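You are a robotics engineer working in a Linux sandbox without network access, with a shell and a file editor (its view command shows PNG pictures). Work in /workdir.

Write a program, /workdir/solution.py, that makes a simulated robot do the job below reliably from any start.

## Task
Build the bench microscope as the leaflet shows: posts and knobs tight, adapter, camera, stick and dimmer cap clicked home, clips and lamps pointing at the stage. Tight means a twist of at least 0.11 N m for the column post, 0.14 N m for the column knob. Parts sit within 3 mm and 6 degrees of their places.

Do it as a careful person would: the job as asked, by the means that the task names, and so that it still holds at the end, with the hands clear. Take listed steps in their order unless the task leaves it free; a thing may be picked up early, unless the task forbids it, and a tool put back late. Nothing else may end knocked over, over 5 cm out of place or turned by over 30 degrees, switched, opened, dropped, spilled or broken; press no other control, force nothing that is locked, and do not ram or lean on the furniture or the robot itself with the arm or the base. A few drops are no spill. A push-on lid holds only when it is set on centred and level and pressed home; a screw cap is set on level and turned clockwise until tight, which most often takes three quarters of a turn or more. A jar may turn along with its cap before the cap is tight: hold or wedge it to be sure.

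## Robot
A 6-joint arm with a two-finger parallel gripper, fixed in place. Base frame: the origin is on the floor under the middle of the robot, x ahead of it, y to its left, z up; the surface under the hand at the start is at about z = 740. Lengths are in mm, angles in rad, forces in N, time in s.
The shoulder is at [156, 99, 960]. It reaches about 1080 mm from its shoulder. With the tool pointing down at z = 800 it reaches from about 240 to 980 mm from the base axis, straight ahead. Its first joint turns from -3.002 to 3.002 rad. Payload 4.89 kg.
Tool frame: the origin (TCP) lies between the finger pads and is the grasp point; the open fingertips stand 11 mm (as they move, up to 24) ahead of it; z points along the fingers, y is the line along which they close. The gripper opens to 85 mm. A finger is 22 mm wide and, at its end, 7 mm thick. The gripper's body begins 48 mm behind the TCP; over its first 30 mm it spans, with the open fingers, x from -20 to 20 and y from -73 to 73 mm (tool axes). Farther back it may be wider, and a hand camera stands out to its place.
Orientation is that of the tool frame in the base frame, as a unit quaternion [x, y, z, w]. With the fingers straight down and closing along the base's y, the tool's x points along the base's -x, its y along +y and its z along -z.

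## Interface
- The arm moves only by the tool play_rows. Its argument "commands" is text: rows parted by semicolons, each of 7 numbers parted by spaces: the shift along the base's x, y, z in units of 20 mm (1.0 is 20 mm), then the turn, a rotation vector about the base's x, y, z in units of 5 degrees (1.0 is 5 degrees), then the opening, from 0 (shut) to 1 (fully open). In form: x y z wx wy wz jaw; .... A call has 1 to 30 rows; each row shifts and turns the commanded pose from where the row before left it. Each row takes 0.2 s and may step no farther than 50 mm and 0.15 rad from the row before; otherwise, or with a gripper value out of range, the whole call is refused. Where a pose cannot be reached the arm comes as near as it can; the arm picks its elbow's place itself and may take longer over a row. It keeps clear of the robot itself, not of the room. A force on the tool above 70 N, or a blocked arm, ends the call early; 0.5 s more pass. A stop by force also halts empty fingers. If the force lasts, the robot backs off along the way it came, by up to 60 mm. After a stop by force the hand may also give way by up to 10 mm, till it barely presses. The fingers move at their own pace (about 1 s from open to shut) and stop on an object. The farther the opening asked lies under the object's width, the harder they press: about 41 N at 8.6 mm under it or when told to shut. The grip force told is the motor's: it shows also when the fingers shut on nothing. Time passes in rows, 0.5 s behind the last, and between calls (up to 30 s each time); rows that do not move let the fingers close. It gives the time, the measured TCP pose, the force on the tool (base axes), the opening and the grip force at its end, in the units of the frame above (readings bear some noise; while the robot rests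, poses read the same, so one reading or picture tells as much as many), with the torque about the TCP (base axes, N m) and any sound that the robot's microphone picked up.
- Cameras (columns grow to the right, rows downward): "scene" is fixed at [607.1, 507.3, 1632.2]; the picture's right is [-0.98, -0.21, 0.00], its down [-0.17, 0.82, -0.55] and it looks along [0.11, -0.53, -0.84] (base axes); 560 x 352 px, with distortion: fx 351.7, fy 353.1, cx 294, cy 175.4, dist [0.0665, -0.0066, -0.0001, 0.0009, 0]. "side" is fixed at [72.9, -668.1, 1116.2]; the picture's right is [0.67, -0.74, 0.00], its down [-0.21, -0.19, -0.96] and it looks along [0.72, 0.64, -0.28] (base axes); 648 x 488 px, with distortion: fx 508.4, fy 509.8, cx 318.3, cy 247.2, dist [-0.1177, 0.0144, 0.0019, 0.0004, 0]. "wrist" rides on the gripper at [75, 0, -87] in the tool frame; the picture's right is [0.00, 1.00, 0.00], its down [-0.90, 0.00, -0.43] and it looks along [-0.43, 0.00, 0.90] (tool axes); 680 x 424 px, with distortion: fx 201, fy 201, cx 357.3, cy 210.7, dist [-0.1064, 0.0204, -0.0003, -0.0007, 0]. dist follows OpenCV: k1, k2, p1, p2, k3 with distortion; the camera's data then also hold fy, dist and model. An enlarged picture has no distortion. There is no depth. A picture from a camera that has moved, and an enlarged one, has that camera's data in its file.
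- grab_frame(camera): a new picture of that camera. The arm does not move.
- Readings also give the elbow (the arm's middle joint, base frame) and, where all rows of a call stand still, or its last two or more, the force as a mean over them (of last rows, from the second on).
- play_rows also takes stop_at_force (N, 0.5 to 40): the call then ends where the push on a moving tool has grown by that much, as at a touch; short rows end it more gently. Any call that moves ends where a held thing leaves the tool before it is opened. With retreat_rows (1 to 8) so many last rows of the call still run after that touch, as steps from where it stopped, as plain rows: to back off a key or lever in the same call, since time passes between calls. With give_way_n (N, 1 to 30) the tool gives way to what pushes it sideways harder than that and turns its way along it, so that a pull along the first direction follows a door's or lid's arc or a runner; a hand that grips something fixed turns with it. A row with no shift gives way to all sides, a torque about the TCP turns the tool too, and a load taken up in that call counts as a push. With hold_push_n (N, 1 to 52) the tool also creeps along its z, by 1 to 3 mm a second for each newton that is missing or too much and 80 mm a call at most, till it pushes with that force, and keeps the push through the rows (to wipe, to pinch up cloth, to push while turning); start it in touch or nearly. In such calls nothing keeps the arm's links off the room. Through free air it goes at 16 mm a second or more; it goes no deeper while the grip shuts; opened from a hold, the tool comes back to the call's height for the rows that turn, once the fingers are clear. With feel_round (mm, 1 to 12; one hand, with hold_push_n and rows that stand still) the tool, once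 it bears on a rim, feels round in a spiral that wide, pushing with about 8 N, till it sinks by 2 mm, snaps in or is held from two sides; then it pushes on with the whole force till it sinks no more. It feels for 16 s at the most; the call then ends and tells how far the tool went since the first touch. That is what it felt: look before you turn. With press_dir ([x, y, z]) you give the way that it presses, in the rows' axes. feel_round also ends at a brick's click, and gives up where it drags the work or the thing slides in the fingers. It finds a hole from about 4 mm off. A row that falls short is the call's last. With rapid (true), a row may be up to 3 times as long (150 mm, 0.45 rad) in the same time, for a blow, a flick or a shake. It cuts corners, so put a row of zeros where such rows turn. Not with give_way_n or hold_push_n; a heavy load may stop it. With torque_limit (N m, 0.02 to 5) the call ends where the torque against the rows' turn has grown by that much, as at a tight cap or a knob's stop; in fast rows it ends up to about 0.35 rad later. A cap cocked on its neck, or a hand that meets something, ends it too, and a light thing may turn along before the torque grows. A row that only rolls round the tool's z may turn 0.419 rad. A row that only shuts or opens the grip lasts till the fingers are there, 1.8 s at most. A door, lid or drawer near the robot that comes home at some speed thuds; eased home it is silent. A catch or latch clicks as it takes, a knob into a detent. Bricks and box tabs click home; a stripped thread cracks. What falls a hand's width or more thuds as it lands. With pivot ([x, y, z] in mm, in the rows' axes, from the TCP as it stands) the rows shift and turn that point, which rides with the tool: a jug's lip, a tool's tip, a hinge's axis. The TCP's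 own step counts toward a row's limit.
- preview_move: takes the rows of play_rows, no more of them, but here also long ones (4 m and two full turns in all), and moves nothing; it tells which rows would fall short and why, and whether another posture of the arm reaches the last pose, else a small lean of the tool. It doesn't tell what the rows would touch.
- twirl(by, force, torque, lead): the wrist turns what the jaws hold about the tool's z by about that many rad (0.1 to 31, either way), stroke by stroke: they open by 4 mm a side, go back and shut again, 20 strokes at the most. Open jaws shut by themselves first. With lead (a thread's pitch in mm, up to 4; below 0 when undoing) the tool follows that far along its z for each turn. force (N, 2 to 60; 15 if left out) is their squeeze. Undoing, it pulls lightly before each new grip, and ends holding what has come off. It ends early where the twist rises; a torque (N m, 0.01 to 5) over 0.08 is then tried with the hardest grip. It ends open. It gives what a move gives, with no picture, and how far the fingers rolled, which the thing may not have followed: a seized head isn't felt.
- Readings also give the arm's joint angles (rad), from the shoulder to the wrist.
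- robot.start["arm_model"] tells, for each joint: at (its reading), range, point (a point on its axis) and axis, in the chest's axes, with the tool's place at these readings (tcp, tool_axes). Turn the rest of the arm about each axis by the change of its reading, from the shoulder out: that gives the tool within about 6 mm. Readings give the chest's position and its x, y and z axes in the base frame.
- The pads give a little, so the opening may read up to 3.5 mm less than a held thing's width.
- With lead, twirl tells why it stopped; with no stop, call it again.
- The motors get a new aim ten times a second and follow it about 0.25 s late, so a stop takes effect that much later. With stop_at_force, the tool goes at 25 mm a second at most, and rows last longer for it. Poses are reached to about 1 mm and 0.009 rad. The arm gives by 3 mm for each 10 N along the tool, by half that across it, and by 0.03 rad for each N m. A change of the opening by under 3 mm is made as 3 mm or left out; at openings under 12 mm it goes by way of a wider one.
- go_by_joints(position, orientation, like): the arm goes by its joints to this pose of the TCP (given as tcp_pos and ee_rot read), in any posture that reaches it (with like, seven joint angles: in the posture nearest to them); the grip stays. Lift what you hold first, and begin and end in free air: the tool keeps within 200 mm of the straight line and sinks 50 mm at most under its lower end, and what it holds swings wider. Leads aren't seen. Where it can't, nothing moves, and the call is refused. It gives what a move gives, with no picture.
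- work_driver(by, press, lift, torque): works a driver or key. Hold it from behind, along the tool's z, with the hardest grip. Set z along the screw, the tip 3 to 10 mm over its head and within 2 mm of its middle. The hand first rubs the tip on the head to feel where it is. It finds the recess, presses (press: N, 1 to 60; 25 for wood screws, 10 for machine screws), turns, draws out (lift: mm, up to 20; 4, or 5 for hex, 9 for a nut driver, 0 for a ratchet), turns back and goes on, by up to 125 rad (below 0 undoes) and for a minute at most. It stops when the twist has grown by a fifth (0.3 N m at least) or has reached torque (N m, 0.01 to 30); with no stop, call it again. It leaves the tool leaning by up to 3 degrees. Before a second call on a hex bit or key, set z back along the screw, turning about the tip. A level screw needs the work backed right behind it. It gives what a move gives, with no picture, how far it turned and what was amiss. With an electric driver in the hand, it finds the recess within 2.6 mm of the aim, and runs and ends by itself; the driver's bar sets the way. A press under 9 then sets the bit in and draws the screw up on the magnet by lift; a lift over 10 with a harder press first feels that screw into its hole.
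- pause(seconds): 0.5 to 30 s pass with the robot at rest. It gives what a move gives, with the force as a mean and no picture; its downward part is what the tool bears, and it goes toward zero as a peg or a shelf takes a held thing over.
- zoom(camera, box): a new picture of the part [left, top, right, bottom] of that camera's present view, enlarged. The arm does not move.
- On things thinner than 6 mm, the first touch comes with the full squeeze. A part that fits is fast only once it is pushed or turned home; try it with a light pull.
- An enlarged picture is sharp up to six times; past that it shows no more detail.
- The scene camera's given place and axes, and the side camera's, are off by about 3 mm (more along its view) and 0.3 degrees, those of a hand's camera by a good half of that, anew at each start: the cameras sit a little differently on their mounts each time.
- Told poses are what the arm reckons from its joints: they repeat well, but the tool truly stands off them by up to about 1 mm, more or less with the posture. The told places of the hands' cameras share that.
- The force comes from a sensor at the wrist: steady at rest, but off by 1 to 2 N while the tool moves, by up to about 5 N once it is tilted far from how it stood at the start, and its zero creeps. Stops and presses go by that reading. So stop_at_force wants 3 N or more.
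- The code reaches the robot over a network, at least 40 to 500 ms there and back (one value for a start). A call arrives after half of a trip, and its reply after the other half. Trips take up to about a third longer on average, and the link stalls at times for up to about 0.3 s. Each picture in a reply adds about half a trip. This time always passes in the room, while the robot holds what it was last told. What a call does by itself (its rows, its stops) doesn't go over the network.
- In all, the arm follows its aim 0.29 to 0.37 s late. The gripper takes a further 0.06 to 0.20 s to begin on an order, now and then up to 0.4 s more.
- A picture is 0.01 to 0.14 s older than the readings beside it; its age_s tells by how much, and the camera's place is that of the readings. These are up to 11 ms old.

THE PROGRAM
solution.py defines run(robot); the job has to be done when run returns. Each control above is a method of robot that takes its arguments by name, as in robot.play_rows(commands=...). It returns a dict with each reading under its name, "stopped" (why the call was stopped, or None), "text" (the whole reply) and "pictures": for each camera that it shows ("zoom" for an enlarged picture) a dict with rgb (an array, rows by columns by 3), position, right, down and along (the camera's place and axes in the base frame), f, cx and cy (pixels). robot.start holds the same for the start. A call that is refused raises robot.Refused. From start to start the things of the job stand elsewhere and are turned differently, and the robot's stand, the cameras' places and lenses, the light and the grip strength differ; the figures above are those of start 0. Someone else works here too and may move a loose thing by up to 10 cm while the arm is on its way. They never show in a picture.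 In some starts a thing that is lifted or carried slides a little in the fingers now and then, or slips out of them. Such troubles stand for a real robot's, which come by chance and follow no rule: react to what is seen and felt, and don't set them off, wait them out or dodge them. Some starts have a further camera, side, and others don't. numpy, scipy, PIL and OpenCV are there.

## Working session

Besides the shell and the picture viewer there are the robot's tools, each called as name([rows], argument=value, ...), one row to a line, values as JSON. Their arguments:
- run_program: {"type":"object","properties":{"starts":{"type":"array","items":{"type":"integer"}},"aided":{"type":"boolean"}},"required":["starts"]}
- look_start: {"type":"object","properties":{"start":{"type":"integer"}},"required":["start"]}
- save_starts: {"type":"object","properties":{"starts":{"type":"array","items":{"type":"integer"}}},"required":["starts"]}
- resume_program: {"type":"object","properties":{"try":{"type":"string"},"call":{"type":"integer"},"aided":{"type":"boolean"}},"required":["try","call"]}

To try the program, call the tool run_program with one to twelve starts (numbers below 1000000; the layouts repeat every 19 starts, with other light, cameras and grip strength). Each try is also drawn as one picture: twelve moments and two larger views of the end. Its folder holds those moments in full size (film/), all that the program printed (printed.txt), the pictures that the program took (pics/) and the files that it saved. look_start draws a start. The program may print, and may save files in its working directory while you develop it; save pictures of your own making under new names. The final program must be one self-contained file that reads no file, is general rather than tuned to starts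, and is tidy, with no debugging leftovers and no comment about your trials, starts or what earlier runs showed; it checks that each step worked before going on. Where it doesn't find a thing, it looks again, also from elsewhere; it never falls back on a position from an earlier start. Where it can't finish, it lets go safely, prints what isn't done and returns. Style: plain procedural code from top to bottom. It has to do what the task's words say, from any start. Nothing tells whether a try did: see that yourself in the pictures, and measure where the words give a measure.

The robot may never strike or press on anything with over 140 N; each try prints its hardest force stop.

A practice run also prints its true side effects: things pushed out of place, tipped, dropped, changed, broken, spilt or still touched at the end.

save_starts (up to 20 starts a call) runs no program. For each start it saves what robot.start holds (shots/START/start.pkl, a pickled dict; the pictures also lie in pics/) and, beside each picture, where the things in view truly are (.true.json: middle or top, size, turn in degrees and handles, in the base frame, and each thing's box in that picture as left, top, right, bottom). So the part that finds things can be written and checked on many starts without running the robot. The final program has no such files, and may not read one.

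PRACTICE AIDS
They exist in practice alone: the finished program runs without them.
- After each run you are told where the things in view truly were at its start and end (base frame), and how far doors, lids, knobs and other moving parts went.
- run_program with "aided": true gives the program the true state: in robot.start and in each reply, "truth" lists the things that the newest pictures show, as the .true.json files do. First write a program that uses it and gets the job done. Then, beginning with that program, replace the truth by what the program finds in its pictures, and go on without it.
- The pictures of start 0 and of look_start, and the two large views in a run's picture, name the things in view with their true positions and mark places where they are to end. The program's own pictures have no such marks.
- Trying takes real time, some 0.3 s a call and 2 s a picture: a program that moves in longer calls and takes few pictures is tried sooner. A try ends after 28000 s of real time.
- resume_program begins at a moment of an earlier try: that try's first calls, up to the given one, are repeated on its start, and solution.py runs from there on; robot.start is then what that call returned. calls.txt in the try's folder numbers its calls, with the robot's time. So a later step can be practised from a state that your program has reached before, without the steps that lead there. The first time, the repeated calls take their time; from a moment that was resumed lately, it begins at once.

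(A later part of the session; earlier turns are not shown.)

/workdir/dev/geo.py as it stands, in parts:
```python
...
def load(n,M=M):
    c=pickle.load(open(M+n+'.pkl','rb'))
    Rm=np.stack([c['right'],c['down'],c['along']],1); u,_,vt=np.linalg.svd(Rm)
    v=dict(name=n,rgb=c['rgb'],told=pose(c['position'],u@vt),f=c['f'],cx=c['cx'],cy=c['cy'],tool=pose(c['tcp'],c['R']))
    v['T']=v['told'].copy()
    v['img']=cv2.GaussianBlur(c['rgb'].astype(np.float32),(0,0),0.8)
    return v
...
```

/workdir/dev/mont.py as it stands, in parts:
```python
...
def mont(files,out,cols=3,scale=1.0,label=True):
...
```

run_program(starts=[5,6,7,8,9,10,11,12], aided=true)

```text
start 5: the program ran to its end; ended at 38 s after 42 calls; force stops 0; side effects: none; picture: runs/007_start5/film.png
truly, at the start (base frame, mm): stage plate middle [600.0, 193.0, 760.0], turned -88.0 degrees; stage clip middle [596.0, 373.0, 751.0], turned -58.0 degrees; spacer tube middle [872.0, 382.0, 777.0], turned 36.0 degrees; stage clip middle [535.0, 270.0, 753.0], turned 78.0 degrees; spacer tube middle [860.0, 184.0, 777.0], turned -25.0 degrees; lens arm middle [758.0, 208.0, 765.0], turned -90.0 degrees; ring light middle [858.0, -163.0, 760.0], turned 83.0 degrees; zoom lens middle [745.0, -223.0, 790.0], turned -173.0 degrees; small monitor middle [797.0, -132.0, 787.0], turned -90.0 degrees; side lamp middle [798.0, -222.0, 786.0], turned -180.0 degrees; side lamp middle [798.0, -282.0, 786.0], turned 180.0 degrees; column post middle [805.0, 350.0, 800.0], turned -180.0 degrees; column post middle [805.0, 306.0, 800.0], turned -180.0 degrees; column knob middle [724.0, 314.0, 760.0], turned 0.0 degrees; column knob middle [624.0, 277.0, 760.0], turned -8.0 degrees;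 mount adapter middle [631.0, -257.0, 759.0], turned 86.0 degrees
truly, at the end (base frame, mm): stage plate middle [600.0, 193.0, 760.0], turned -88.0 degrees; stage clip middle [596.0, 373.0, 751.0], turned -58.0 degrees; spacer tube middle [872.0, 382.0, 777.0], turned 36.0 degrees; stage clip middle [535.0, 270.0, 753.0], turned 78.0 degrees; spacer tube middle [860.0, 184.0, 777.0], turned -25.0 degrees; lens arm middle [758.0, 208.0, 765.0], turned -90.0 degrees; ring light middle [858.0, -163.0, 760.0], turned 83.0 degrees; zoom lens middle [745.0, -223.0, 790.0], turned -173.0 degrees; small monitor middle [797.0, -132.0, 787.0], turned -90.0 degrees; side lamp middle [798.0, -222.0, 786.0], turned -180.0 degrees; side lamp middle [798.0, -282.0, 786.0], turned 180.0 degrees; column post middle [805.0, 350.0, 800.0], turned -180.0 degrees; column post middle [805.0, 306.0, 800.0], turned -180.0 degrees; column knob middle [724.0, 314.0, 760.0], turned 0.0 degrees; column knob middle [624.0, 277.0, 760.0], turned -8.0 degrees; mount adapter middle [631.0, -257.0, 759.0], turned 86.0 degrees

start 6: the program ran to its end; ended at 40 s after 42 calls; force stops 0; side effects: none; picture: runs/007_start6/film.png
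truly, at the start (base frame, mm): stage plate middle [700.0, 93.0, 760.0], turned -88.0 degrees; stage clip middle [721.0, 280.0, 752.0], turned -90.0 degrees; spacer tube middle [959.0, 278.0, 777.0], turned 25.0 degrees; stage clip middle [731.0, 195.0, 753.0], turned -131.0 degrees; spacer tube middle [640.0, 236.0, 785.0], turned -180.0 degrees; lens arm middle [858.0, 108.0, 765.0], turned -90.0 degrees; ring light middle [957.0, -171.0, 760.0], turned 180.0 degrees; zoom lens middle [797.0, -241.0, 790.0], turned 109.0 degrees; small monitor middle [897.0, -232.0, 787.0], turned -90.0 degrees; side lamp middle [936.0, -244.0, 784.0], turned 159.0 degrees; side lamp middle [953.0, -367.0, 776.0], turned -7.0 degrees; column post middle [905.0, 250.0, 800.0], turned 180.0 degrees; column post middle [905.0, 206.0, 800.0], turned 180.0 degrees; column knob middle [857.0, 288.0, 752.0], turned -171.0 degrees; column knob middle [770.0, 186.0, 760.0], turned 180.0 degrees; mount adapter middle [748.0, -349.0, 759.0], turned -19.0 degrees
truly, at the end (base frame, mm): stage plate middle [700.0, 93.0, 760.0], turned -88.0 degrees; stage clip middle [721.0, 280.0, 752.0], turned -90.0 degrees; spacer tube middle [959.0, 278.0, 777.0], turned 25.0 degrees; stage clip middle [731.0, 195.0, 753.0], turned -131.0 degrees; spacer tube middle [640.0, 236.0, 785.0], turned -180.0 degrees; lens arm middle [858.0, 108.0, 765.0], turned -90.0 degrees; ring light middle [957.0, -171.0, 760.0], turned 180.0 degrees; zoom lens middle [797.0, -241.0, 790.0], turned 109.0 degrees; small monitor middle [897.0, -232.0, 787.0], turned -90.0 degrees; side lamp middle [936.0, -244.0, 784.0], turned 159.0 degrees; side lamp middle [953.0, -367.0, 776.0], turned -7.0 degrees; column post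 middle [905.0, 250.0, 800.0], turned 180.0 degrees; column post middle [905.0, 206.0, 800.0], turned 180.0 degrees; column knob middle [857.0, 288.0, 752.0], turned -171.0 degrees; column knob middle [770.0, 186.0, 760.0], turned 180.0 degrees; mount adapter middle [748.0, -349.0, 759.0], turned -19.0 degrees

start 7: the program ran to its end; ended at 49 s after 42 calls; force stops 0; side effects: none; picture: runs/007_start7/film.png
truly, at the start (base frame, mm): stage plate middle [550.0, 193.0, 760.0], turned -88.0 degrees; stage clip middle [607.0, 341.0, 753.0], turned -153.0 degrees; spacer tube middle [699.0, 435.0, 753.0], turned -178.0 degrees; stage clip middle [495.0, 305.0, 753.0], turned 67.0 degrees; spacer tube middle [707.0, 297.0, 785.0], turned -6.0 degrees; lens arm middle [708.0, 208.0, 765.0], turned -90.0 degrees; ring light middle [806.0, 5.0, 761.0], turned 9.0 degrees; zoom lens middle [655.0, -204.0, 790.0], turned -90.0 degrees; small monitor middle [747.0, -132.0, 787.0], turned -90.0 degrees; side lamp middle [748.0, -222.0, 786.0], turned -180.0 degrees; side lamp middle [702.0, -256.0, 784.0], turned 121.0 degrees; column post middle [755.0, 350.0, 800.0], turned -180.0 degrees; column post middle [755.0, 306.0, 800.0], turned -180.0 degrees; column knob middle [652.0, 393.0, 753.0], turned -175.0 degrees; column knob middle [620.0, 286.0, 760.0], turned -180.0 degrees; mount adapter middle [626.0, -293.0, 759.0], turned -61.0 degrees
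truly, at the end (base frame, mm): stage plate middle [550.0, 193.0, 760.0], turned -88.0 degrees; stage clip middle [607.0, 341.0, 753.0], turned -153.0 degrees; spacer tube middle [699.0, 435.0, 753.0], turned -178.0 degrees; stage clip middle [495.0, 305.0, 753.0], turned 67.0 degrees; spacer tube middle [707.0, 297.0, 785.0], turned -6.0 degrees; lens arm middle [708.0, 208.0, 765.0], turned -90.0 degrees; ring light middle [806.0, 5.0, 761.0], turned 9.0 degrees; zoom lens middle [655.0, -204.0, 790.0], turned -90.0 degrees; small monitor middle [747.0, -132.0, 787.0], turned -90.0 degrees; side lamp middle [748.0, -222.0, 786.0], turned -180.0 degrees; side lamp middle [702.0, -256.0, 784.0], turned 121.0 degrees; column post middle [755.0, 350.0, 800.0], turned -180.0 degrees; column post middle [755.0, 306.0, 800.0], turned -180.0 degrees; column knob middle [652.0, 393.0, 753.0], turned -175.0 degrees; column knob middle [620.0, 286.0, 760.0], turned -180.0 degrees; mount adapter middle [626.0, -293.0, 759.0], turned -61.0 degrees

start 8: the program ran to its end; ended at 47 s after 42 calls; force stops 0; side effects: none; picture: runs/007_start8/film.png
truly, at the start (base frame, mm): stage plate middle [600.0, 93.0, 760.0], turned -88.0 degrees; stage clip middle [536.0, 242.0, 756.0], turned -34.0 degrees; spacer tube middle [860.0, 281.0, 777.0], turned 179.0 degrees; stage clip middle [586.0, 180.0, 761.0], turned 56.0 degrees; spacer tube middle [734.0, 329.0, 753.0], turned -1.0 degrees; lens arm middle [758.0, 108.0, 765.0], turned -90.0 degrees; ring light middle [824.0, -91.0, 764.0], turned -91.0 degrees; zoom lens middle [683.0, -380.0, 790.0], turned 117.0 degrees; small monitor middle [797.0, -232.0, 787.0], turned -90.0 degrees;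 side lamp middle [750.0, -304.0, 784.0], turned -103.0 degrees; side lamp middle [745.0, -348.0, 784.0], turned -170.0 degrees; column post middle [805.0, 250.0, 800.0], turned 180.0 degrees; column post middle [805.0, 206.0, 800.0], turned 180.0 degrees; column knob middle [629.0, 233.0, 760.0], turned -100.0 degrees; column knob middle [670.0, 186.0, 760.0], turned 180.0 degrees; mount adapter middle [618.0, -397.0, 759.0], turned -98.0 degrees
truly, at the end (base frame, mm): stage plate middle [600.0, 93.0, 760.0], turned -88.0 degrees; stage clip middle [536.0, 242.0, 756.0], turned -34.0 degrees; spacer tube middle [860.0, 281.0, 777.0], turned 179.0 degrees; stage clip middle [586.0, 180.0, 761.0], turned 56.0 degrees; spacer tube middle [734.0, 329.0, 753.0], turned -1.0 degrees; lens arm middle [758.0, 108.0, 765.0], turned -90.0 degrees; ring light middle [824.0, -91.0, 764.0], turned -91.0 degrees; zoom lens middle [683.0, -380.0, 790.0], turned 117.0 degrees; small monitor middle [797.0, -232.0, 787.0], turned -90.0 degrees; side lamp middle [750.0, -304.0, 784.0], turned -103.0 degrees; side lamp middle [745.0, -348.0, 784.0], turned -170.0 degrees; column post middle [805.0, 250.0, 800.0], turned 180.0 degrees; column post middle [805.0, 206.0, 800.0], turned 180.0 degrees; column knob middle [629.0, 233.0, 760.0], turned -100.0 degrees; column knob middle [670.0, 186.0, 760.0], turned 180.0 degrees; mount adapter middle [618.0, -397.0, 759.0], turned -98.0 degrees

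start 9: the program ran to its end; ended at 39 s after 42 calls; force stops 0; side effects: none; picture: runs/007_start9/film.png
truly, at the start (base frame, mm): stage plate middle [550.0, 143.0, 760.0], turned -88.0 degrees; stage clip middle [489.0, 309.0, 751.0], turned -47.0 degrees; spacer tube middle [825.0, 98.0, 777.0], turned 21.0 degrees; stage clip middle [551.0, 279.0, 753.0], turned 120.0 degrees; spacer tube middle [707.0, 279.0, 785.0], turned 139.0 degrees; lens arm middle [708.0, 158.0, 765.0], turned -90.0 degrees; ring light middle [770.0, -85.0, 764.0], turned 142.0 degrees; zoom lens middle [593.0, -328.0, 790.0], turned 124.0 degrees; small monitor middle [747.0, -182.0, 787.0], turned -90.0 degrees; side lamp middle [789.0, -207.0, 784.0], turned 6.0 degrees; side lamp middle [810.0, -298.0, 776.0], turned 57.0 degrees; column post middle [755.0, 300.0, 800.0], turned 180.0 degrees; column post middle [755.0, 256.0, 800.0], turned 180.0 degrees; column knob middle [613.0, 350.0, 753.0], turned 26.0 degrees; column knob middle [620.0, 236.0, 760.0], turned 180.0 degrees; mount adapter middle [689.0, -324.0, 759.0], turned 43.0 degrees
truly, at the end (base frame, mm): stage plate middle [550.0, 143.0, 760.0], turned -88.0 degrees; stage clip middle [489.0, 309.0, 751.0], turned -47.0 degrees; spacer tube middle [825.0, 98.0, 777.0], turned 21.0 degrees; stage clip middle [551.0, 279.0, 753.0], turned 120.0 degrees; spacer tube middle [707.0, 279.0, 785.0], turned 139.0 degrees; lens arm middle [708.0, 158.0, 765.0], turned -90.0 degrees; ring light middle [770.0, -85.0, 764.0], turned 142.0 degrees; zoom lens middle [593.0, -328.0, 790.0], turned 124.0 degrees; small monitor middle [747.0, -182.0, 787.0], turned -90.0 degrees; side lamp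 middle [789.0, -207.0, 784.0], turned 6.0 degrees; side lamp middle [810.0, -298.0, 776.0], turned 57.0 degrees; column post middle [755.0, 300.0, 800.0], turned 180.0 degrees; column post middle [755.0, 256.0, 800.0], turned 180.0 degrees; column knob middle [613.0, 350.0, 753.0], turned 26.0 degrees; column knob middle [620.0, 236.0, 760.0], turned 180.0 degrees; mount adapter middle [689.0, -324.0, 759.0], turned 43.0 degrees

start 10: the program ran to its end; ended at 41 s after 42 calls; force stops 0; side effects: none; picture: runs/007_start10/film.png
truly, at the start (base frame, mm): stage plate middle [650.0, 93.0, 760.0], turned -88.0 degrees; stage clip middle [648.0, 259.0, 753.0], turned 128.0 degrees; spacer tube middle [746.0, 229.0, 785.0], turned 77.0 degrees; stage clip middle [554.0, 186.0, 748.0], turned 118.0 degrees; spacer tube middle [863.0, -1.0, 785.0], turned 118.0 degrees; lens arm middle [808.0, 108.0, 765.0], turned -90.0 degrees; ring light middle [744.0, -221.0, 764.0], turned -91.0 degrees; zoom lens middle [738.0, -294.0, 790.0], turned 34.0 degrees; small monitor middle [847.0, -232.0, 787.0], turned -90.0 degrees; side lamp middle [921.0, -254.0, 776.0], turned 83.0 degrees; side lamp middle [894.0, -437.0, 755.0], turned -130.0 degrees; column post middle [855.0, 250.0, 800.0], turned 180.0 degrees; column post middle [855.0, 206.0, 800.0], turned 180.0 degrees; column knob middle [729.0, 277.0, 760.0], turned 81.0 degrees; column knob middle [694.0, 229.0, 760.0], turned 94.0 degrees; mount adapter middle [748.0, -367.0, 759.0], turned -178.0 degrees
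truly, at the end (base frame, mm): stage plate middle [650.0, 93.0, 760.0], turned -88.0 degrees; stage clip middle [648.0, 259.0, 753.0], turned 128.0 degrees; spacer tube middle [746.0, 229.0, 785.0], turned 77.0 degrees; stage clip middle [554.0, 186.0, 748.0], turned 118.0 degrees; spacer tube middle [863.0, -1.0, 785.0], turned 118.0 degrees; lens arm middle [808.0, 108.0, 765.0], turned -90.0 degrees; ring light middle [744.0, -221.0, 764.0], turned -91.0 degrees; zoom lens middle [738.0, -294.0, 790.0], turned 34.0 degrees; small monitor middle [847.0, -232.0, 787.0], turned -90.0 degrees; side lamp middle [921.0, -254.0, 776.0], turned 83.0 degrees; side lamp middle [894.0, -437.0, 755.0], turned -130.0 degrees; column post middle [855.0, 250.0, 800.0], turned 180.0 degrees; column post middle [855.0, 206.0, 800.0], turned 180.0 degrees; column knob middle [729.0, 277.0, 760.0], turned 81.0 degrees; column knob middle [694.0, 229.0, 760.0], turned 94.0 degrees; mount adapter middle [748.0, -367.0, 759.0], turned -178.0 degrees

start 11: the program ran to its end; ended at 44 s after 42 calls; force stops 0; side effects: none; picture: runs/007_start11/film.png
truly, at the start (base frame, mm): stage plate middle [550.0, 143.0, 760.0], turned -88.0 degrees; stage clip middle [539.0, 343.0, 747.0], turned 28.0 degrees; spacer tube middle [482.0, 268.0, 785.0], turned 78.0 degrees; stage clip middle [537.0, 212.0, 753.0], turned 168.0 degrees; spacer tube middle [824.0, 80.0, 777.0], turned 31.0 degrees; lens arm middle [708.0, 158.0, 765.0], turned -90.0 degrees; ring light middle [655.0, -170.0, 764.0], turned -90.0 degrees; zoom lens middle [655.0, -254.0, 790.0], turned -90.0 degrees; small monitor middle [747.0, -182.0, 787.0], turned -90.0 degrees; side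 lamp middle [782.0, -239.0, 784.0], turned 89.0 degrees; side lamp middle [717.0, -355.0, 784.0], turned 75.0 degrees; column post middle [755.0, 300.0, 800.0], turned 180.0 degrees; column post middle [755.0, 256.0, 800.0], turned 180.0 degrees; column knob middle [626.0, 316.0, 760.0], turned -120.0 degrees; column knob middle [597.0, 248.0, 760.0], turned 20.0 degrees; mount adapter middle [594.0, -323.0, 759.0], turned -131.0 degrees
truly, at the end (base frame, mm): stage plate middle [550.0, 143.0, 760.0], turned -88.0 degrees; stage clip middle [539.0, 343.0, 747.0], turned 28.0 degrees; spacer tube middle [482.0, 268.0, 785.0], turned 78.0 degrees; stage clip middle [537.0, 212.0, 753.0], turned 168.0 degrees; spacer tube middle [824.0, 80.0, 777.0], turned 31.0 degrees; lens arm middle [708.0, 158.0, 765.0], turned -90.0 degrees; ring light middle [655.0, -170.0, 764.0], turned -90.0 degrees; zoom lens middle [655.0, -254.0, 790.0], turned -90.0 degrees; small monitor middle [747.0, -182.0, 787.0], turned -90.0 degrees; side lamp middle [782.0, -239.0, 784.0], turned 89.0 degrees; side lamp middle [717.0, -355.0, 784.0], turned 75.0 degrees; column post middle [755.0, 300.0, 800.0], turned 180.0 degrees; column post middle [755.0, 256.0, 800.0], turned 180.0 degrees; column knob middle [626.0, 316.0, 760.0], turned -120.0 degrees; column knob middle [597.0, 248.0, 760.0], turned 20.0 degrees; mount adapter middle [594.0, -323.0, 759.0], turned -131.0 degrees

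start 12: the program ran to its end; ended at 44 s after 42 calls; force stops 0; side effects: none; picture: runs/007_start12/film.png
truly, at the start (base frame, mm): stage plate middle [600.0, 43.0, 760.0], turned -88.0 degrees; stage clip middle [590.0, 188.0, 767.0], turned 0.0 degrees; spacer tube middle [528.0, 239.0, 777.0], turned -77.0 degrees; stage clip middle [570.0, 108.0, 753.0], turned 143.0 degrees; spacer tube middle [875.0, 112.0, 777.0], turned -144.0 degrees; lens arm middle [758.0, 58.0, 765.0], turned -90.0 degrees; ring light middle [820.0, -162.0, 764.0], turned -138.0 degrees; zoom lens middle [705.0, -305.0, 790.0], turned 41.0 degrees; small monitor middle [797.0, -282.0, 787.0], turned -90.0 degrees; side lamp middle [849.0, -372.0, 776.0], turned -107.0 degrees; side lamp middle [761.0, -430.0, 784.0], turned -160.0 degrees; column post middle [805.0, 200.0, 800.0], turned 180.0 degrees; column post middle [805.0, 156.0, 800.0], turned 180.0 degrees; column knob middle [687.0, 213.0, 760.0], turned 46.0 degrees; column knob middle [642.0, 146.0, 760.0], turned -69.0 degrees; mount adapter middle [650.0, -423.0, 759.0], turned -17.0 degrees
truly, at the end (base frame, mm): stage plate middle [600.0, 43.0, 760.0], turned -88.0 degrees; stage clip middle [590.0, 188.0, 767.0], turned 0.0 degrees; spacer tube middle [528.0, 239.0, 777.0], turned -77.0 degrees; stage clip middle [570.0, 108.0, 753.0], turned 143.0 degrees; spacer tube middle [875.0, 112.0, 777.0], turned -144.0 degrees; lens arm middle [758.0, 58.0, 765.0], turned -90.0 degrees; ring light middle [820.0, -162.0, 764.0], turned -138.0 degrees; zoom lens middle [705.0, -305.0, 790.0], turned 41.0 degrees; small monitor middle [797.0, -282.0, 787.0], turned -90.0 degrees;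 side lamp middle [849.0, -372.0, 776.0], turned -107.0 degrees; side lamp middle [761.0, -430.0, 784.0], turned -160.0 degrees; column post middle [805.0, 200.0, 800.0], turned 180.0 degrees; column post middle [805.0, 156.0, 800.0], turned 180.0 degrees; column knob middle [687.0, 213.0, 760.0], turned 46.0 degrees; column knob middle [642.0, 146.0, 760.0], turned -69.0 degrees; mount adapter middle [650.0, -423.0, 759.0], turned -17.0 degrees
```

run_program(starts=[13,14,15,16,17,18,19], aided=true)

```text
start 13: the program ran to its end; ended at 46 s after 42 calls; force stops 0; side effects: none; picture: runs/008_start13/film.png
truly, at the start (base frame, mm): stage plate middle [500.0, 93.0, 760.0], turned -88.0 degrees; stage clip middle [509.0, 283.0, 755.0], turned -62.0 degrees; spacer tube middle [733.0, -11.0, 785.0], turned -133.0 degrees; stage clip middle [401.0, 251.0, 748.0], turned 122.0 degrees; spacer tube middle [768.0, 119.0, 777.0], turned -166.0 degrees; lens arm middle [658.0, 108.0, 765.0], turned -90.0 degrees; ring light middle [412.0, -317.0, 760.0], turned -132.0 degrees; zoom lens middle [708.0, -113.0, 790.0], turned -157.0 degrees; small monitor middle [697.0, -232.0, 787.0], turned -90.0 degrees; side lamp middle [648.0, -305.0, 784.0], turned 154.0 degrees; side lamp middle [738.0, -368.0, 784.0], turned -1.0 degrees; column post middle [705.0, 250.0, 800.0], turned 180.0 degrees; column post middle [705.0, 206.0, 800.0], turned 180.0 degrees; column knob middle [543.0, 328.0, 752.0], turned 160.0 degrees; column knob middle [513.0, 198.0, 760.0], turned 65.0 degrees; mount adapter middle [525.0, -383.0, 759.0], turned 73.0 degrees
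truly, at the end (base frame, mm): stage plate middle [500.0, 93.0, 760.0], turned -88.0 degrees; stage clip middle [509.0, 283.0, 755.0], turned -62.0 degrees; spacer tube middle [733.0, -11.0, 785.0], turned -133.0 degrees; stage clip middle [401.0, 251.0, 748.0], turned 122.0 degrees; spacer tube middle [768.0, 119.0, 777.0], turned -166.0 degrees; lens arm middle [658.0, 108.0, 765.0], turned -90.0 degrees; ring light middle [412.0, -317.0, 760.0], turned -132.0 degrees; zoom lens middle [708.0, -113.0, 790.0], turned -157.0 degrees; small monitor middle [697.0, -232.0, 787.0], turned -90.0 degrees; side lamp middle [648.0, -305.0, 784.0], turned 154.0 degrees; side lamp middle [738.0, -368.0, 784.0], turned -1.0 degrees; column post middle [705.0, 250.0, 800.0], turned 180.0 degrees; column post middle [705.0, 206.0, 800.0], turned 180.0 degrees; column knob middle [543.0, 328.0, 752.0], turned 160.0 degrees; column knob middle [513.0, 198.0, 760.0], turned 65.0 degrees; mount adapter middle [525.0, -383.0, 759.0], turned 73.0 degrees

start 14: the program ran to its end; ended at 37 s after 42 calls; force stops 0; side effects: none; picture: runs/008_start14/film.png
truly, at the start (base frame, mm): stage plate middle [700.0, 93.0, 760.0], turned -88.0 degrees; stage clip middle [629.0, 220.0, 752.0], turned 153.0 degrees; spacer tube middle [843.0, 248.0, 785.0], turned -90.0 degrees; stage clip middle [713.0, 203.0, 753.0], turned -86.0 degrees; spacer tube middle [971.0, 196.0, 777.0], turned 17.0 degrees; lens arm middle [840.0, 93.0, 765.0], turned 89.0 degrees; ring light middle [805.0, -220.0, 764.0], turned -90.0 degrees; zoom lens middle [742.0, -292.0, 790.0], turned 127.0 degrees; small monitor middle [897.0, -232.0, 787.0], turned -90.0 degrees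; side lamp middle [811.0, -300.0, 784.0], turned 21.0 degrees; side lamp middle [848.0, -363.0, 784.0], turned 108.0 degrees; column post middle [905.0, 250.0, 800.0], turned 180.0 degrees; column post middle [905.0, 206.0, 800.0], turned 180.0 degrees; column knob middle [770.0, 246.0, 760.0], turned 180.0 degrees; column knob middle [770.0, 186.0, 760.0], turned 180.0 degrees; mount adapter middle [730.0, -396.0, 759.0], turned 53.0 degrees
truly, at the end (base frame, mm): stage plate middle [700.0, 93.0, 760.0], turned -88.0 degrees; stage clip middle [629.0, 220.0, 752.0], turned 153.0 degrees; spacer tube middle [843.0, 248.0, 785.0], turned -90.0 degrees; stage clip middle [713.0, 203.0, 753.0], turned -86.0 degrees; spacer tube middle [971.0, 196.0, 777.0], turned 17.0 degrees; lens arm middle [840.0, 93.0, 765.0], turned 89.0 degrees; ring light middle [805.0, -220.0, 764.0], turned -90.0 degrees; zoom lens middle [742.0, -292.0, 790.0], turned 127.0 degrees; small monitor middle [897.0, -232.0, 787.0], turned -90.0 degrees; side lamp middle [811.0, -300.0, 784.0], turned 21.0 degrees; side lamp middle [848.0, -363.0, 784.0], turned 108.0 degrees; column post middle [905.0, 250.0, 800.0], turned 180.0 degrees; column post middle [905.0, 206.0, 800.0], turned 180.0 degrees; column knob middle [770.0, 246.0, 760.0], turned 180.0 degrees; column knob middle [770.0, 186.0, 760.0], turned 180.0 degrees; mount adapter middle [730.0, -396.0, 759.0], turned 53.0 degrees

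start 15: the program ran to its end; ended at 53 s after 42 calls; force stops 0; side effects: none; picture: runs/008_start15/film.png
truly, at the start (base frame, mm): stage plate middle [650.0, 193.0, 760.0], turned -88.0 degrees; stage clip middle [580.0, 329.0, 753.0], turned 101.0 degrees; spacer tube middle [681.0, 437.0, 753.0], turned 172.0 degrees; stage clip middle [587.0, 176.0, 753.0], turned -103.0 degrees; spacer tube middle [815.0, 344.0, 785.0], turned -158.0 degrees; lens arm middle [808.0, 208.0, 765.0], turned -90.0 degrees; ring light middle [923.0, -226.0, 756.0], turned 4.0 degrees; zoom lens middle [951.0, -28.0, 761.0], turned -89.0 degrees; small monitor middle [847.0, -132.0, 787.0], turned -90.0 degrees; side lamp middle [750.0, -179.0, 784.0], turned -92.0 degrees; side lamp middle [777.0, -260.0, 784.0], turned 83.0 degrees; column post middle [855.0, 350.0, 800.0], turned 180.0 degrees; column post middle [855.0, 306.0, 800.0], turned 180.0 degrees; column knob middle [720.0, 346.0, 760.0], turned 180.0 degrees; column knob middle [662.0, 272.0, 760.0], turned 178.0 degrees; mount adapter middle [725.0, -276.0, 759.0], turned 9.0 degrees
truly, at the end (base frame, mm): stage plate middle [650.0, 193.0, 760.0], turned -88.0 degrees; stage clip middle [580.0, 329.0, 753.0], turned 101.0 degrees; spacer tube middle [681.0, 437.0, 753.0], turned 172.0 degrees; stage clip middle [587.0, 176.0, 753.0], turned -103.0 degrees; spacer tube middle [815.0, 344.0, 785.0], turned -158.0 degrees; lens arm middle [808.0, 208.0, 765.0], turned -90.0 degrees; ring light middle [923.0, -226.0, 756.0], turned 4.0 degrees; zoom lens middle [951.0, -28.0, 761.0], turned -89.0 degrees; small monitor middle [847.0, -132.0, 787.0], turned -90.0 degrees;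 side lamp middle [750.0, -179.0, 784.0], turned -92.0 degrees; side lamp middle [777.0, -260.0, 784.0], turned 83.0 degrees; column post middle [855.0, 350.0, 800.0], turned 180.0 degrees; column post middle [855.0, 306.0, 800.0], turned 180.0 degrees; column knob middle [720.0, 346.0, 760.0], turned 180.0 degrees; column knob middle [662.0, 272.0, 760.0], turned 178.0 degrees; mount adapter middle [725.0, -276.0, 759.0], turned 9.0 degrees

start 16: the program ran to its end; ended at 40 s after 42 calls; force stops 0; side effects: none; picture: runs/008_start16/film.png
truly, at the start (base frame, mm): stage plate middle [550.0, 93.0, 760.0], turned -88.0 degrees; stage clip middle [503.0, 265.0, 751.0], turned -93.0 degrees; spacer tube middle [833.0, -56.0, 753.0], turned -81.0 degrees; stage clip middle [483.0, 210.0, 759.0], turned -32.0 degrees; spacer tube middle [809.0, 162.0, 777.0], turned -4.0 degrees; lens arm middle [708.0, 108.0, 765.0], turned -90.0 degrees; ring light middle [690.0, -224.0, 764.0], turned -174.0 degrees; zoom lens middle [700.0, -308.0, 790.0], turned -112.0 degrees; small monitor middle [747.0, -232.0, 787.0], turned -90.0 degrees; side lamp middle [830.0, -355.0, 776.0], turned -58.0 degrees; side lamp middle [747.0, -382.0, 786.0], turned 180.0 degrees; column post middle [755.0, 250.0, 800.0], turned 180.0 degrees; column post middle [755.0, 206.0, 800.0], turned 180.0 degrees; column knob middle [688.0, 209.0, 760.0], turned 119.0 degrees; column knob middle [620.0, 186.0, 760.0], turned 180.0 degrees; mount adapter middle [695.0, -372.0, 759.0], turned -176.0 degrees
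truly, at the end (base frame, mm): stage plate middle [550.0, 93.0, 760.0], turned -88.0 degrees; stage clip middle [503.0, 265.0, 751.0], turned -93.0 degrees; spacer tube middle [833.0, -56.0, 753.0], turned -81.0 degrees; stage clip middle [483.0, 210.0, 759.0], turned -32.0 degrees; spacer tube middle [809.0, 162.0, 777.0], turned -4.0 degrees; lens arm middle [708.0, 108.0, 765.0], turned -90.0 degrees; ring light middle [690.0, -224.0, 764.0], turned -174.0 degrees; zoom lens middle [700.0, -308.0, 790.0], turned -112.0 degrees; small monitor middle [747.0, -232.0, 787.0], turned -90.0 degrees; side lamp middle [830.0, -355.0, 776.0], turned -58.0 degrees; side lamp middle [747.0, -382.0, 786.0], turned 180.0 degrees; column post middle [755.0, 250.0, 800.0], turned 180.0 degrees; column post middle [755.0, 206.0, 800.0], turned 180.0 degrees; column knob middle [688.0, 209.0, 760.0], turned 119.0 degrees; column knob middle [620.0, 186.0, 760.0], turned 180.0 degrees; mount adapter middle [695.0, -372.0, 759.0], turned -176.0 degrees

start 17: the program ran to its end; ended at 39 s after 42 calls; force stops 0; side effects: none; picture: runs/008_start17/film.png
truly, at the start (base frame, mm): stage plate middle [500.0, 43.0, 760.0], turned -88.0 degrees; stage clip middle [490.0, 188.0, 767.0], turned 0.0 degrees; spacer tube middle [755.0, 13.0, 777.0], turned 168.0 degrees; stage clip middle [507.0, 145.0, 753.0], turned -88.0 degrees; spacer tube middle [471.0, 283.0, 753.0], turned -2.0 degrees; lens arm middle [658.0, 58.0, 765.0], turned -90.0 degrees; ring light middle [758.0, -139.0, 760.0], turned 140.0 degrees; zoom lens middle [581.0, -288.0, 790.0], turned -29.0 degrees; small monitor middle [697.0, -282.0, 787.0], turned -90.0 degrees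; side lamp middle [749.0, -397.0, 776.0], turned 18.0 degrees; side lamp middle [637.0, -448.0, 784.0], turned 131.0 degrees; column post middle [705.0, 200.0, 800.0], turned -180.0 degrees; column post middle [705.0, 156.0, 800.0], turned -180.0 degrees; column knob middle [659.0, 270.0, 752.0], turned 147.0 degrees; column knob middle [557.0, 162.0, 760.0], turned -26.0 degrees; mount adapter middle [579.0, -417.0, 759.0], turned -86.0 degrees
truly, at the end (base frame, mm): stage plate middle [500.0, 43.0, 760.0], turned -88.0 degrees; stage clip middle [490.0, 188.0, 767.0], turned 0.0 degrees; spacer tube middle [755.0, 13.0, 777.0], turned 168.0 degrees; stage clip middle [507.0, 145.0, 753.0], turned -88.0 degrees; spacer tube middle [471.0, 283.0, 753.0], turned -2.0 degrees; lens arm middle [658.0, 58.0, 765.0], turned -90.0 degrees; ring light middle [758.0, -139.0, 760.0], turned 140.0 degrees; zoom lens middle [581.0, -288.0, 790.0], turned -29.0 degrees; small monitor middle [697.0, -282.0, 787.0], turned -90.0 degrees; side lamp middle [749.0, -397.0, 776.0], turned 18.0 degrees; side lamp middle [637.0, -448.0, 784.0], turned 131.0 degrees; column post middle [705.0, 200.0, 800.0], turned -180.0 degrees; column post middle [705.0, 156.0, 800.0], turned -180.0 degrees; column knob middle [659.0, 270.0, 752.0], turned 147.0 degrees; column knob middle [557.0, 162.0, 760.0], turned -26.0 degrees; mount adapter middle [579.0, -417.0, 759.0], turned -86.0 degrees

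start 18: the program ran to its end; ended at 44 s after 42 calls; force stops 0; side effects: none; picture: runs/008_start18/film.png
truly, at the start (base frame, mm): stage plate middle [600.0, 43.0, 760.0], turned -88.0 degrees; stage clip middle [575.0, 232.0, 751.0], turned -65.0 degrees; spacer tube middle [873.0, 111.0, 777.0], turned -21.0 degrees; stage clip middle [534.0, 171.0, 753.0], turned 163.0 degrees; spacer tube middle [820.0, -44.0, 785.0], turned 168.0 degrees; lens arm middle [758.0, 58.0, 765.0], turned -90.0 degrees; ring light middle [516.0, -184.0, 761.0], turned -159.0 degrees; zoom lens middle [730.0, -379.0, 790.0], turned -40.0 degrees; small monitor middle [797.0, -282.0, 787.0], turned -90.0 degrees; side lamp middle [840.0, -369.0, 784.0], turned 40.0 degrees; side lamp middle [753.0, -448.0, 784.0], turned 152.0 degrees; column post middle [805.0, 200.0, 800.0], turned -180.0 degrees; column post middle [805.0, 156.0, 800.0], turned -180.0 degrees; column knob middle [643.0, 204.0, 760.0], turned 98.0 degrees; column knob middle [721.0, 168.0, 760.0], turned 144.0 degrees; mount adapter middle [656.0, -431.0, 759.0], turned -144.0 degrees
truly, at the end (base frame, mm): stage plate middle [600.0, 43.0, 760.0], turned -88.0 degrees; stage clip middle [575.0, 232.0, 751.0], turned -65.0 degrees; spacer tube middle [873.0, 111.0, 777.0], turned -21.0 degrees; stage clip middle [534.0, 171.0, 753.0], turned 163.0 degrees; spacer tube middle [820.0, -44.0, 785.0], turned 168.0 degrees; lens arm middle [758.0, 58.0, 765.0], turned -90.0 degrees; ring light middle [516.0, -184.0, 761.0], turned -159.0 degrees; zoom lens middle [730.0, -379.0, 790.0], turned -40.0 degrees; small monitor middle [797.0, -282.0, 787.0], turned -90.0 degrees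; side lamp middle [840.0, -369.0, 784.0], turned 40.0 degrees; side lamp middle [753.0, -448.0, 784.0], turned 152.0 degrees; column post middle [805.0, 200.0, 800.0], turned -180.0 degrees; column post middle [805.0, 156.0, 800.0], turned -180.0 degrees; column knob middle [643.0, 204.0, 760.0], turned 98.0 degrees; column knob middle [721.0, 168.0, 760.0], turned 144.0 degrees; mount adapter middle [656.0, -431.0, 759.0], turned -144.0 degrees

start 19: the program ran to its end; ended at 37 s after 42 calls; force stops 0; side effects: none; picture: runs/008_start19/film.png
truly, at the start (base frame, mm): stage plate middle [650.0, 93.0, 760.0], turned -88.0 degrees; stage clip middle [657.0, 246.0, 753.0], turned 101.0 degrees; spacer tube middle [786.0, 325.0, 753.0], turned 3.0 degrees; stage clip middle [584.0, 151.0, 753.0], turned 80.0 degrees; spacer tube middle [922.0, 169.0, 777.0], turned 171.0 degrees; lens arm middle [808.0, 108.0, 765.0], turned -90.0 degrees; ring light middle [755.0, -220.0, 764.0], turned -90.0 degrees; zoom lens middle [943.0, -408.0, 761.0], turned -96.0 degrees; small monitor middle [847.0, -232.0, 787.0], turned -90.0 degrees; side lamp middle [881.0, -296.0, 784.0], turned 65.0 degrees; side lamp middle [806.0, -444.0, 749.0], turned -81.0 degrees; column post middle [855.0, 250.0, 800.0], turned 180.0 degrees; column post middle [855.0, 206.0, 800.0], turned 180.0 degrees; column knob middle [742.0, 221.0, 760.0], turned -92.0 degrees; column knob middle [689.0, 181.0, 760.0], turned 120.0 degrees; mount adapter middle [754.0, -377.0, 759.0], turned 180.0 degrees
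truly, at the end (base frame, mm): stage plate middle [650.0, 93.0, 760.0], turned -88.0 degrees; stage clip middle [657.0, 246.0, 753.0], turned 101.0 degrees; spacer tube middle [786.0, 325.0, 753.0], turned 3.0 degrees; stage clip middle [584.0, 151.0, 753.0], turned 80.0 degrees; spacer tube middle [922.0, 169.0, 777.0], turned 171.0 degrees; lens arm middle [808.0, 108.0, 765.0], turned -90.0 degrees; ring light middle [755.0, -220.0, 764.0], turned -90.0 degrees; zoom lens middle [943.0, -408.0, 761.0], turned -96.0 degrees; small monitor middle [847.0, -232.0, 787.0], turned -90.0 degrees; side lamp middle [881.0, -296.0, 784.0], turned 65.0 degrees; side lamp middle [806.0, -444.0, 749.0], turned -81.0 degrees; column post middle [855.0, 250.0, 800.0], turned 180.0 degrees; column post middle [855.0, 206.0, 800.0], turned 180.0 degrees; column knob middle [742.0, 221.0, 760.0], turned -92.0 degrees; column knob middle [689.0, 181.0, 760.0], turned 120.0 degrees; mount adapter middle [754.0, -377.0, 759.0], turned 180.0 degrees
```

```bash
cd /workdir; mkdir -p data; for d in runs/00[678]_start*; do n=${d##*start}; ln -sfn /workdir/$d/my data/$((n%19)); done; ls data; du -sh runs; df -h /workdir | tail -1
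cd dev; python3 - <<'EOF'
import pickle, mont
ims=[pickle.load(open(f'../data/{i}/{n}.pkl','rb'))['rgb'][:,:,::-1].copy() for i,n in [(5,'over'),(5,'s0'),(5,'s5'),(13,'l0'),(13,'r3'),(13,'r5'),(6,'s0'),(15,'s3'),(12,'s7')]]
mont.mont(ims,'/tmp/a.png',3)
EOF
```

```text
0
1
10
11
12
13
14
15
16
17
18
2
3
4
5
6
7
8
9
937M	runs
/dev/vda        252G  2.4G   79G   3% /
```

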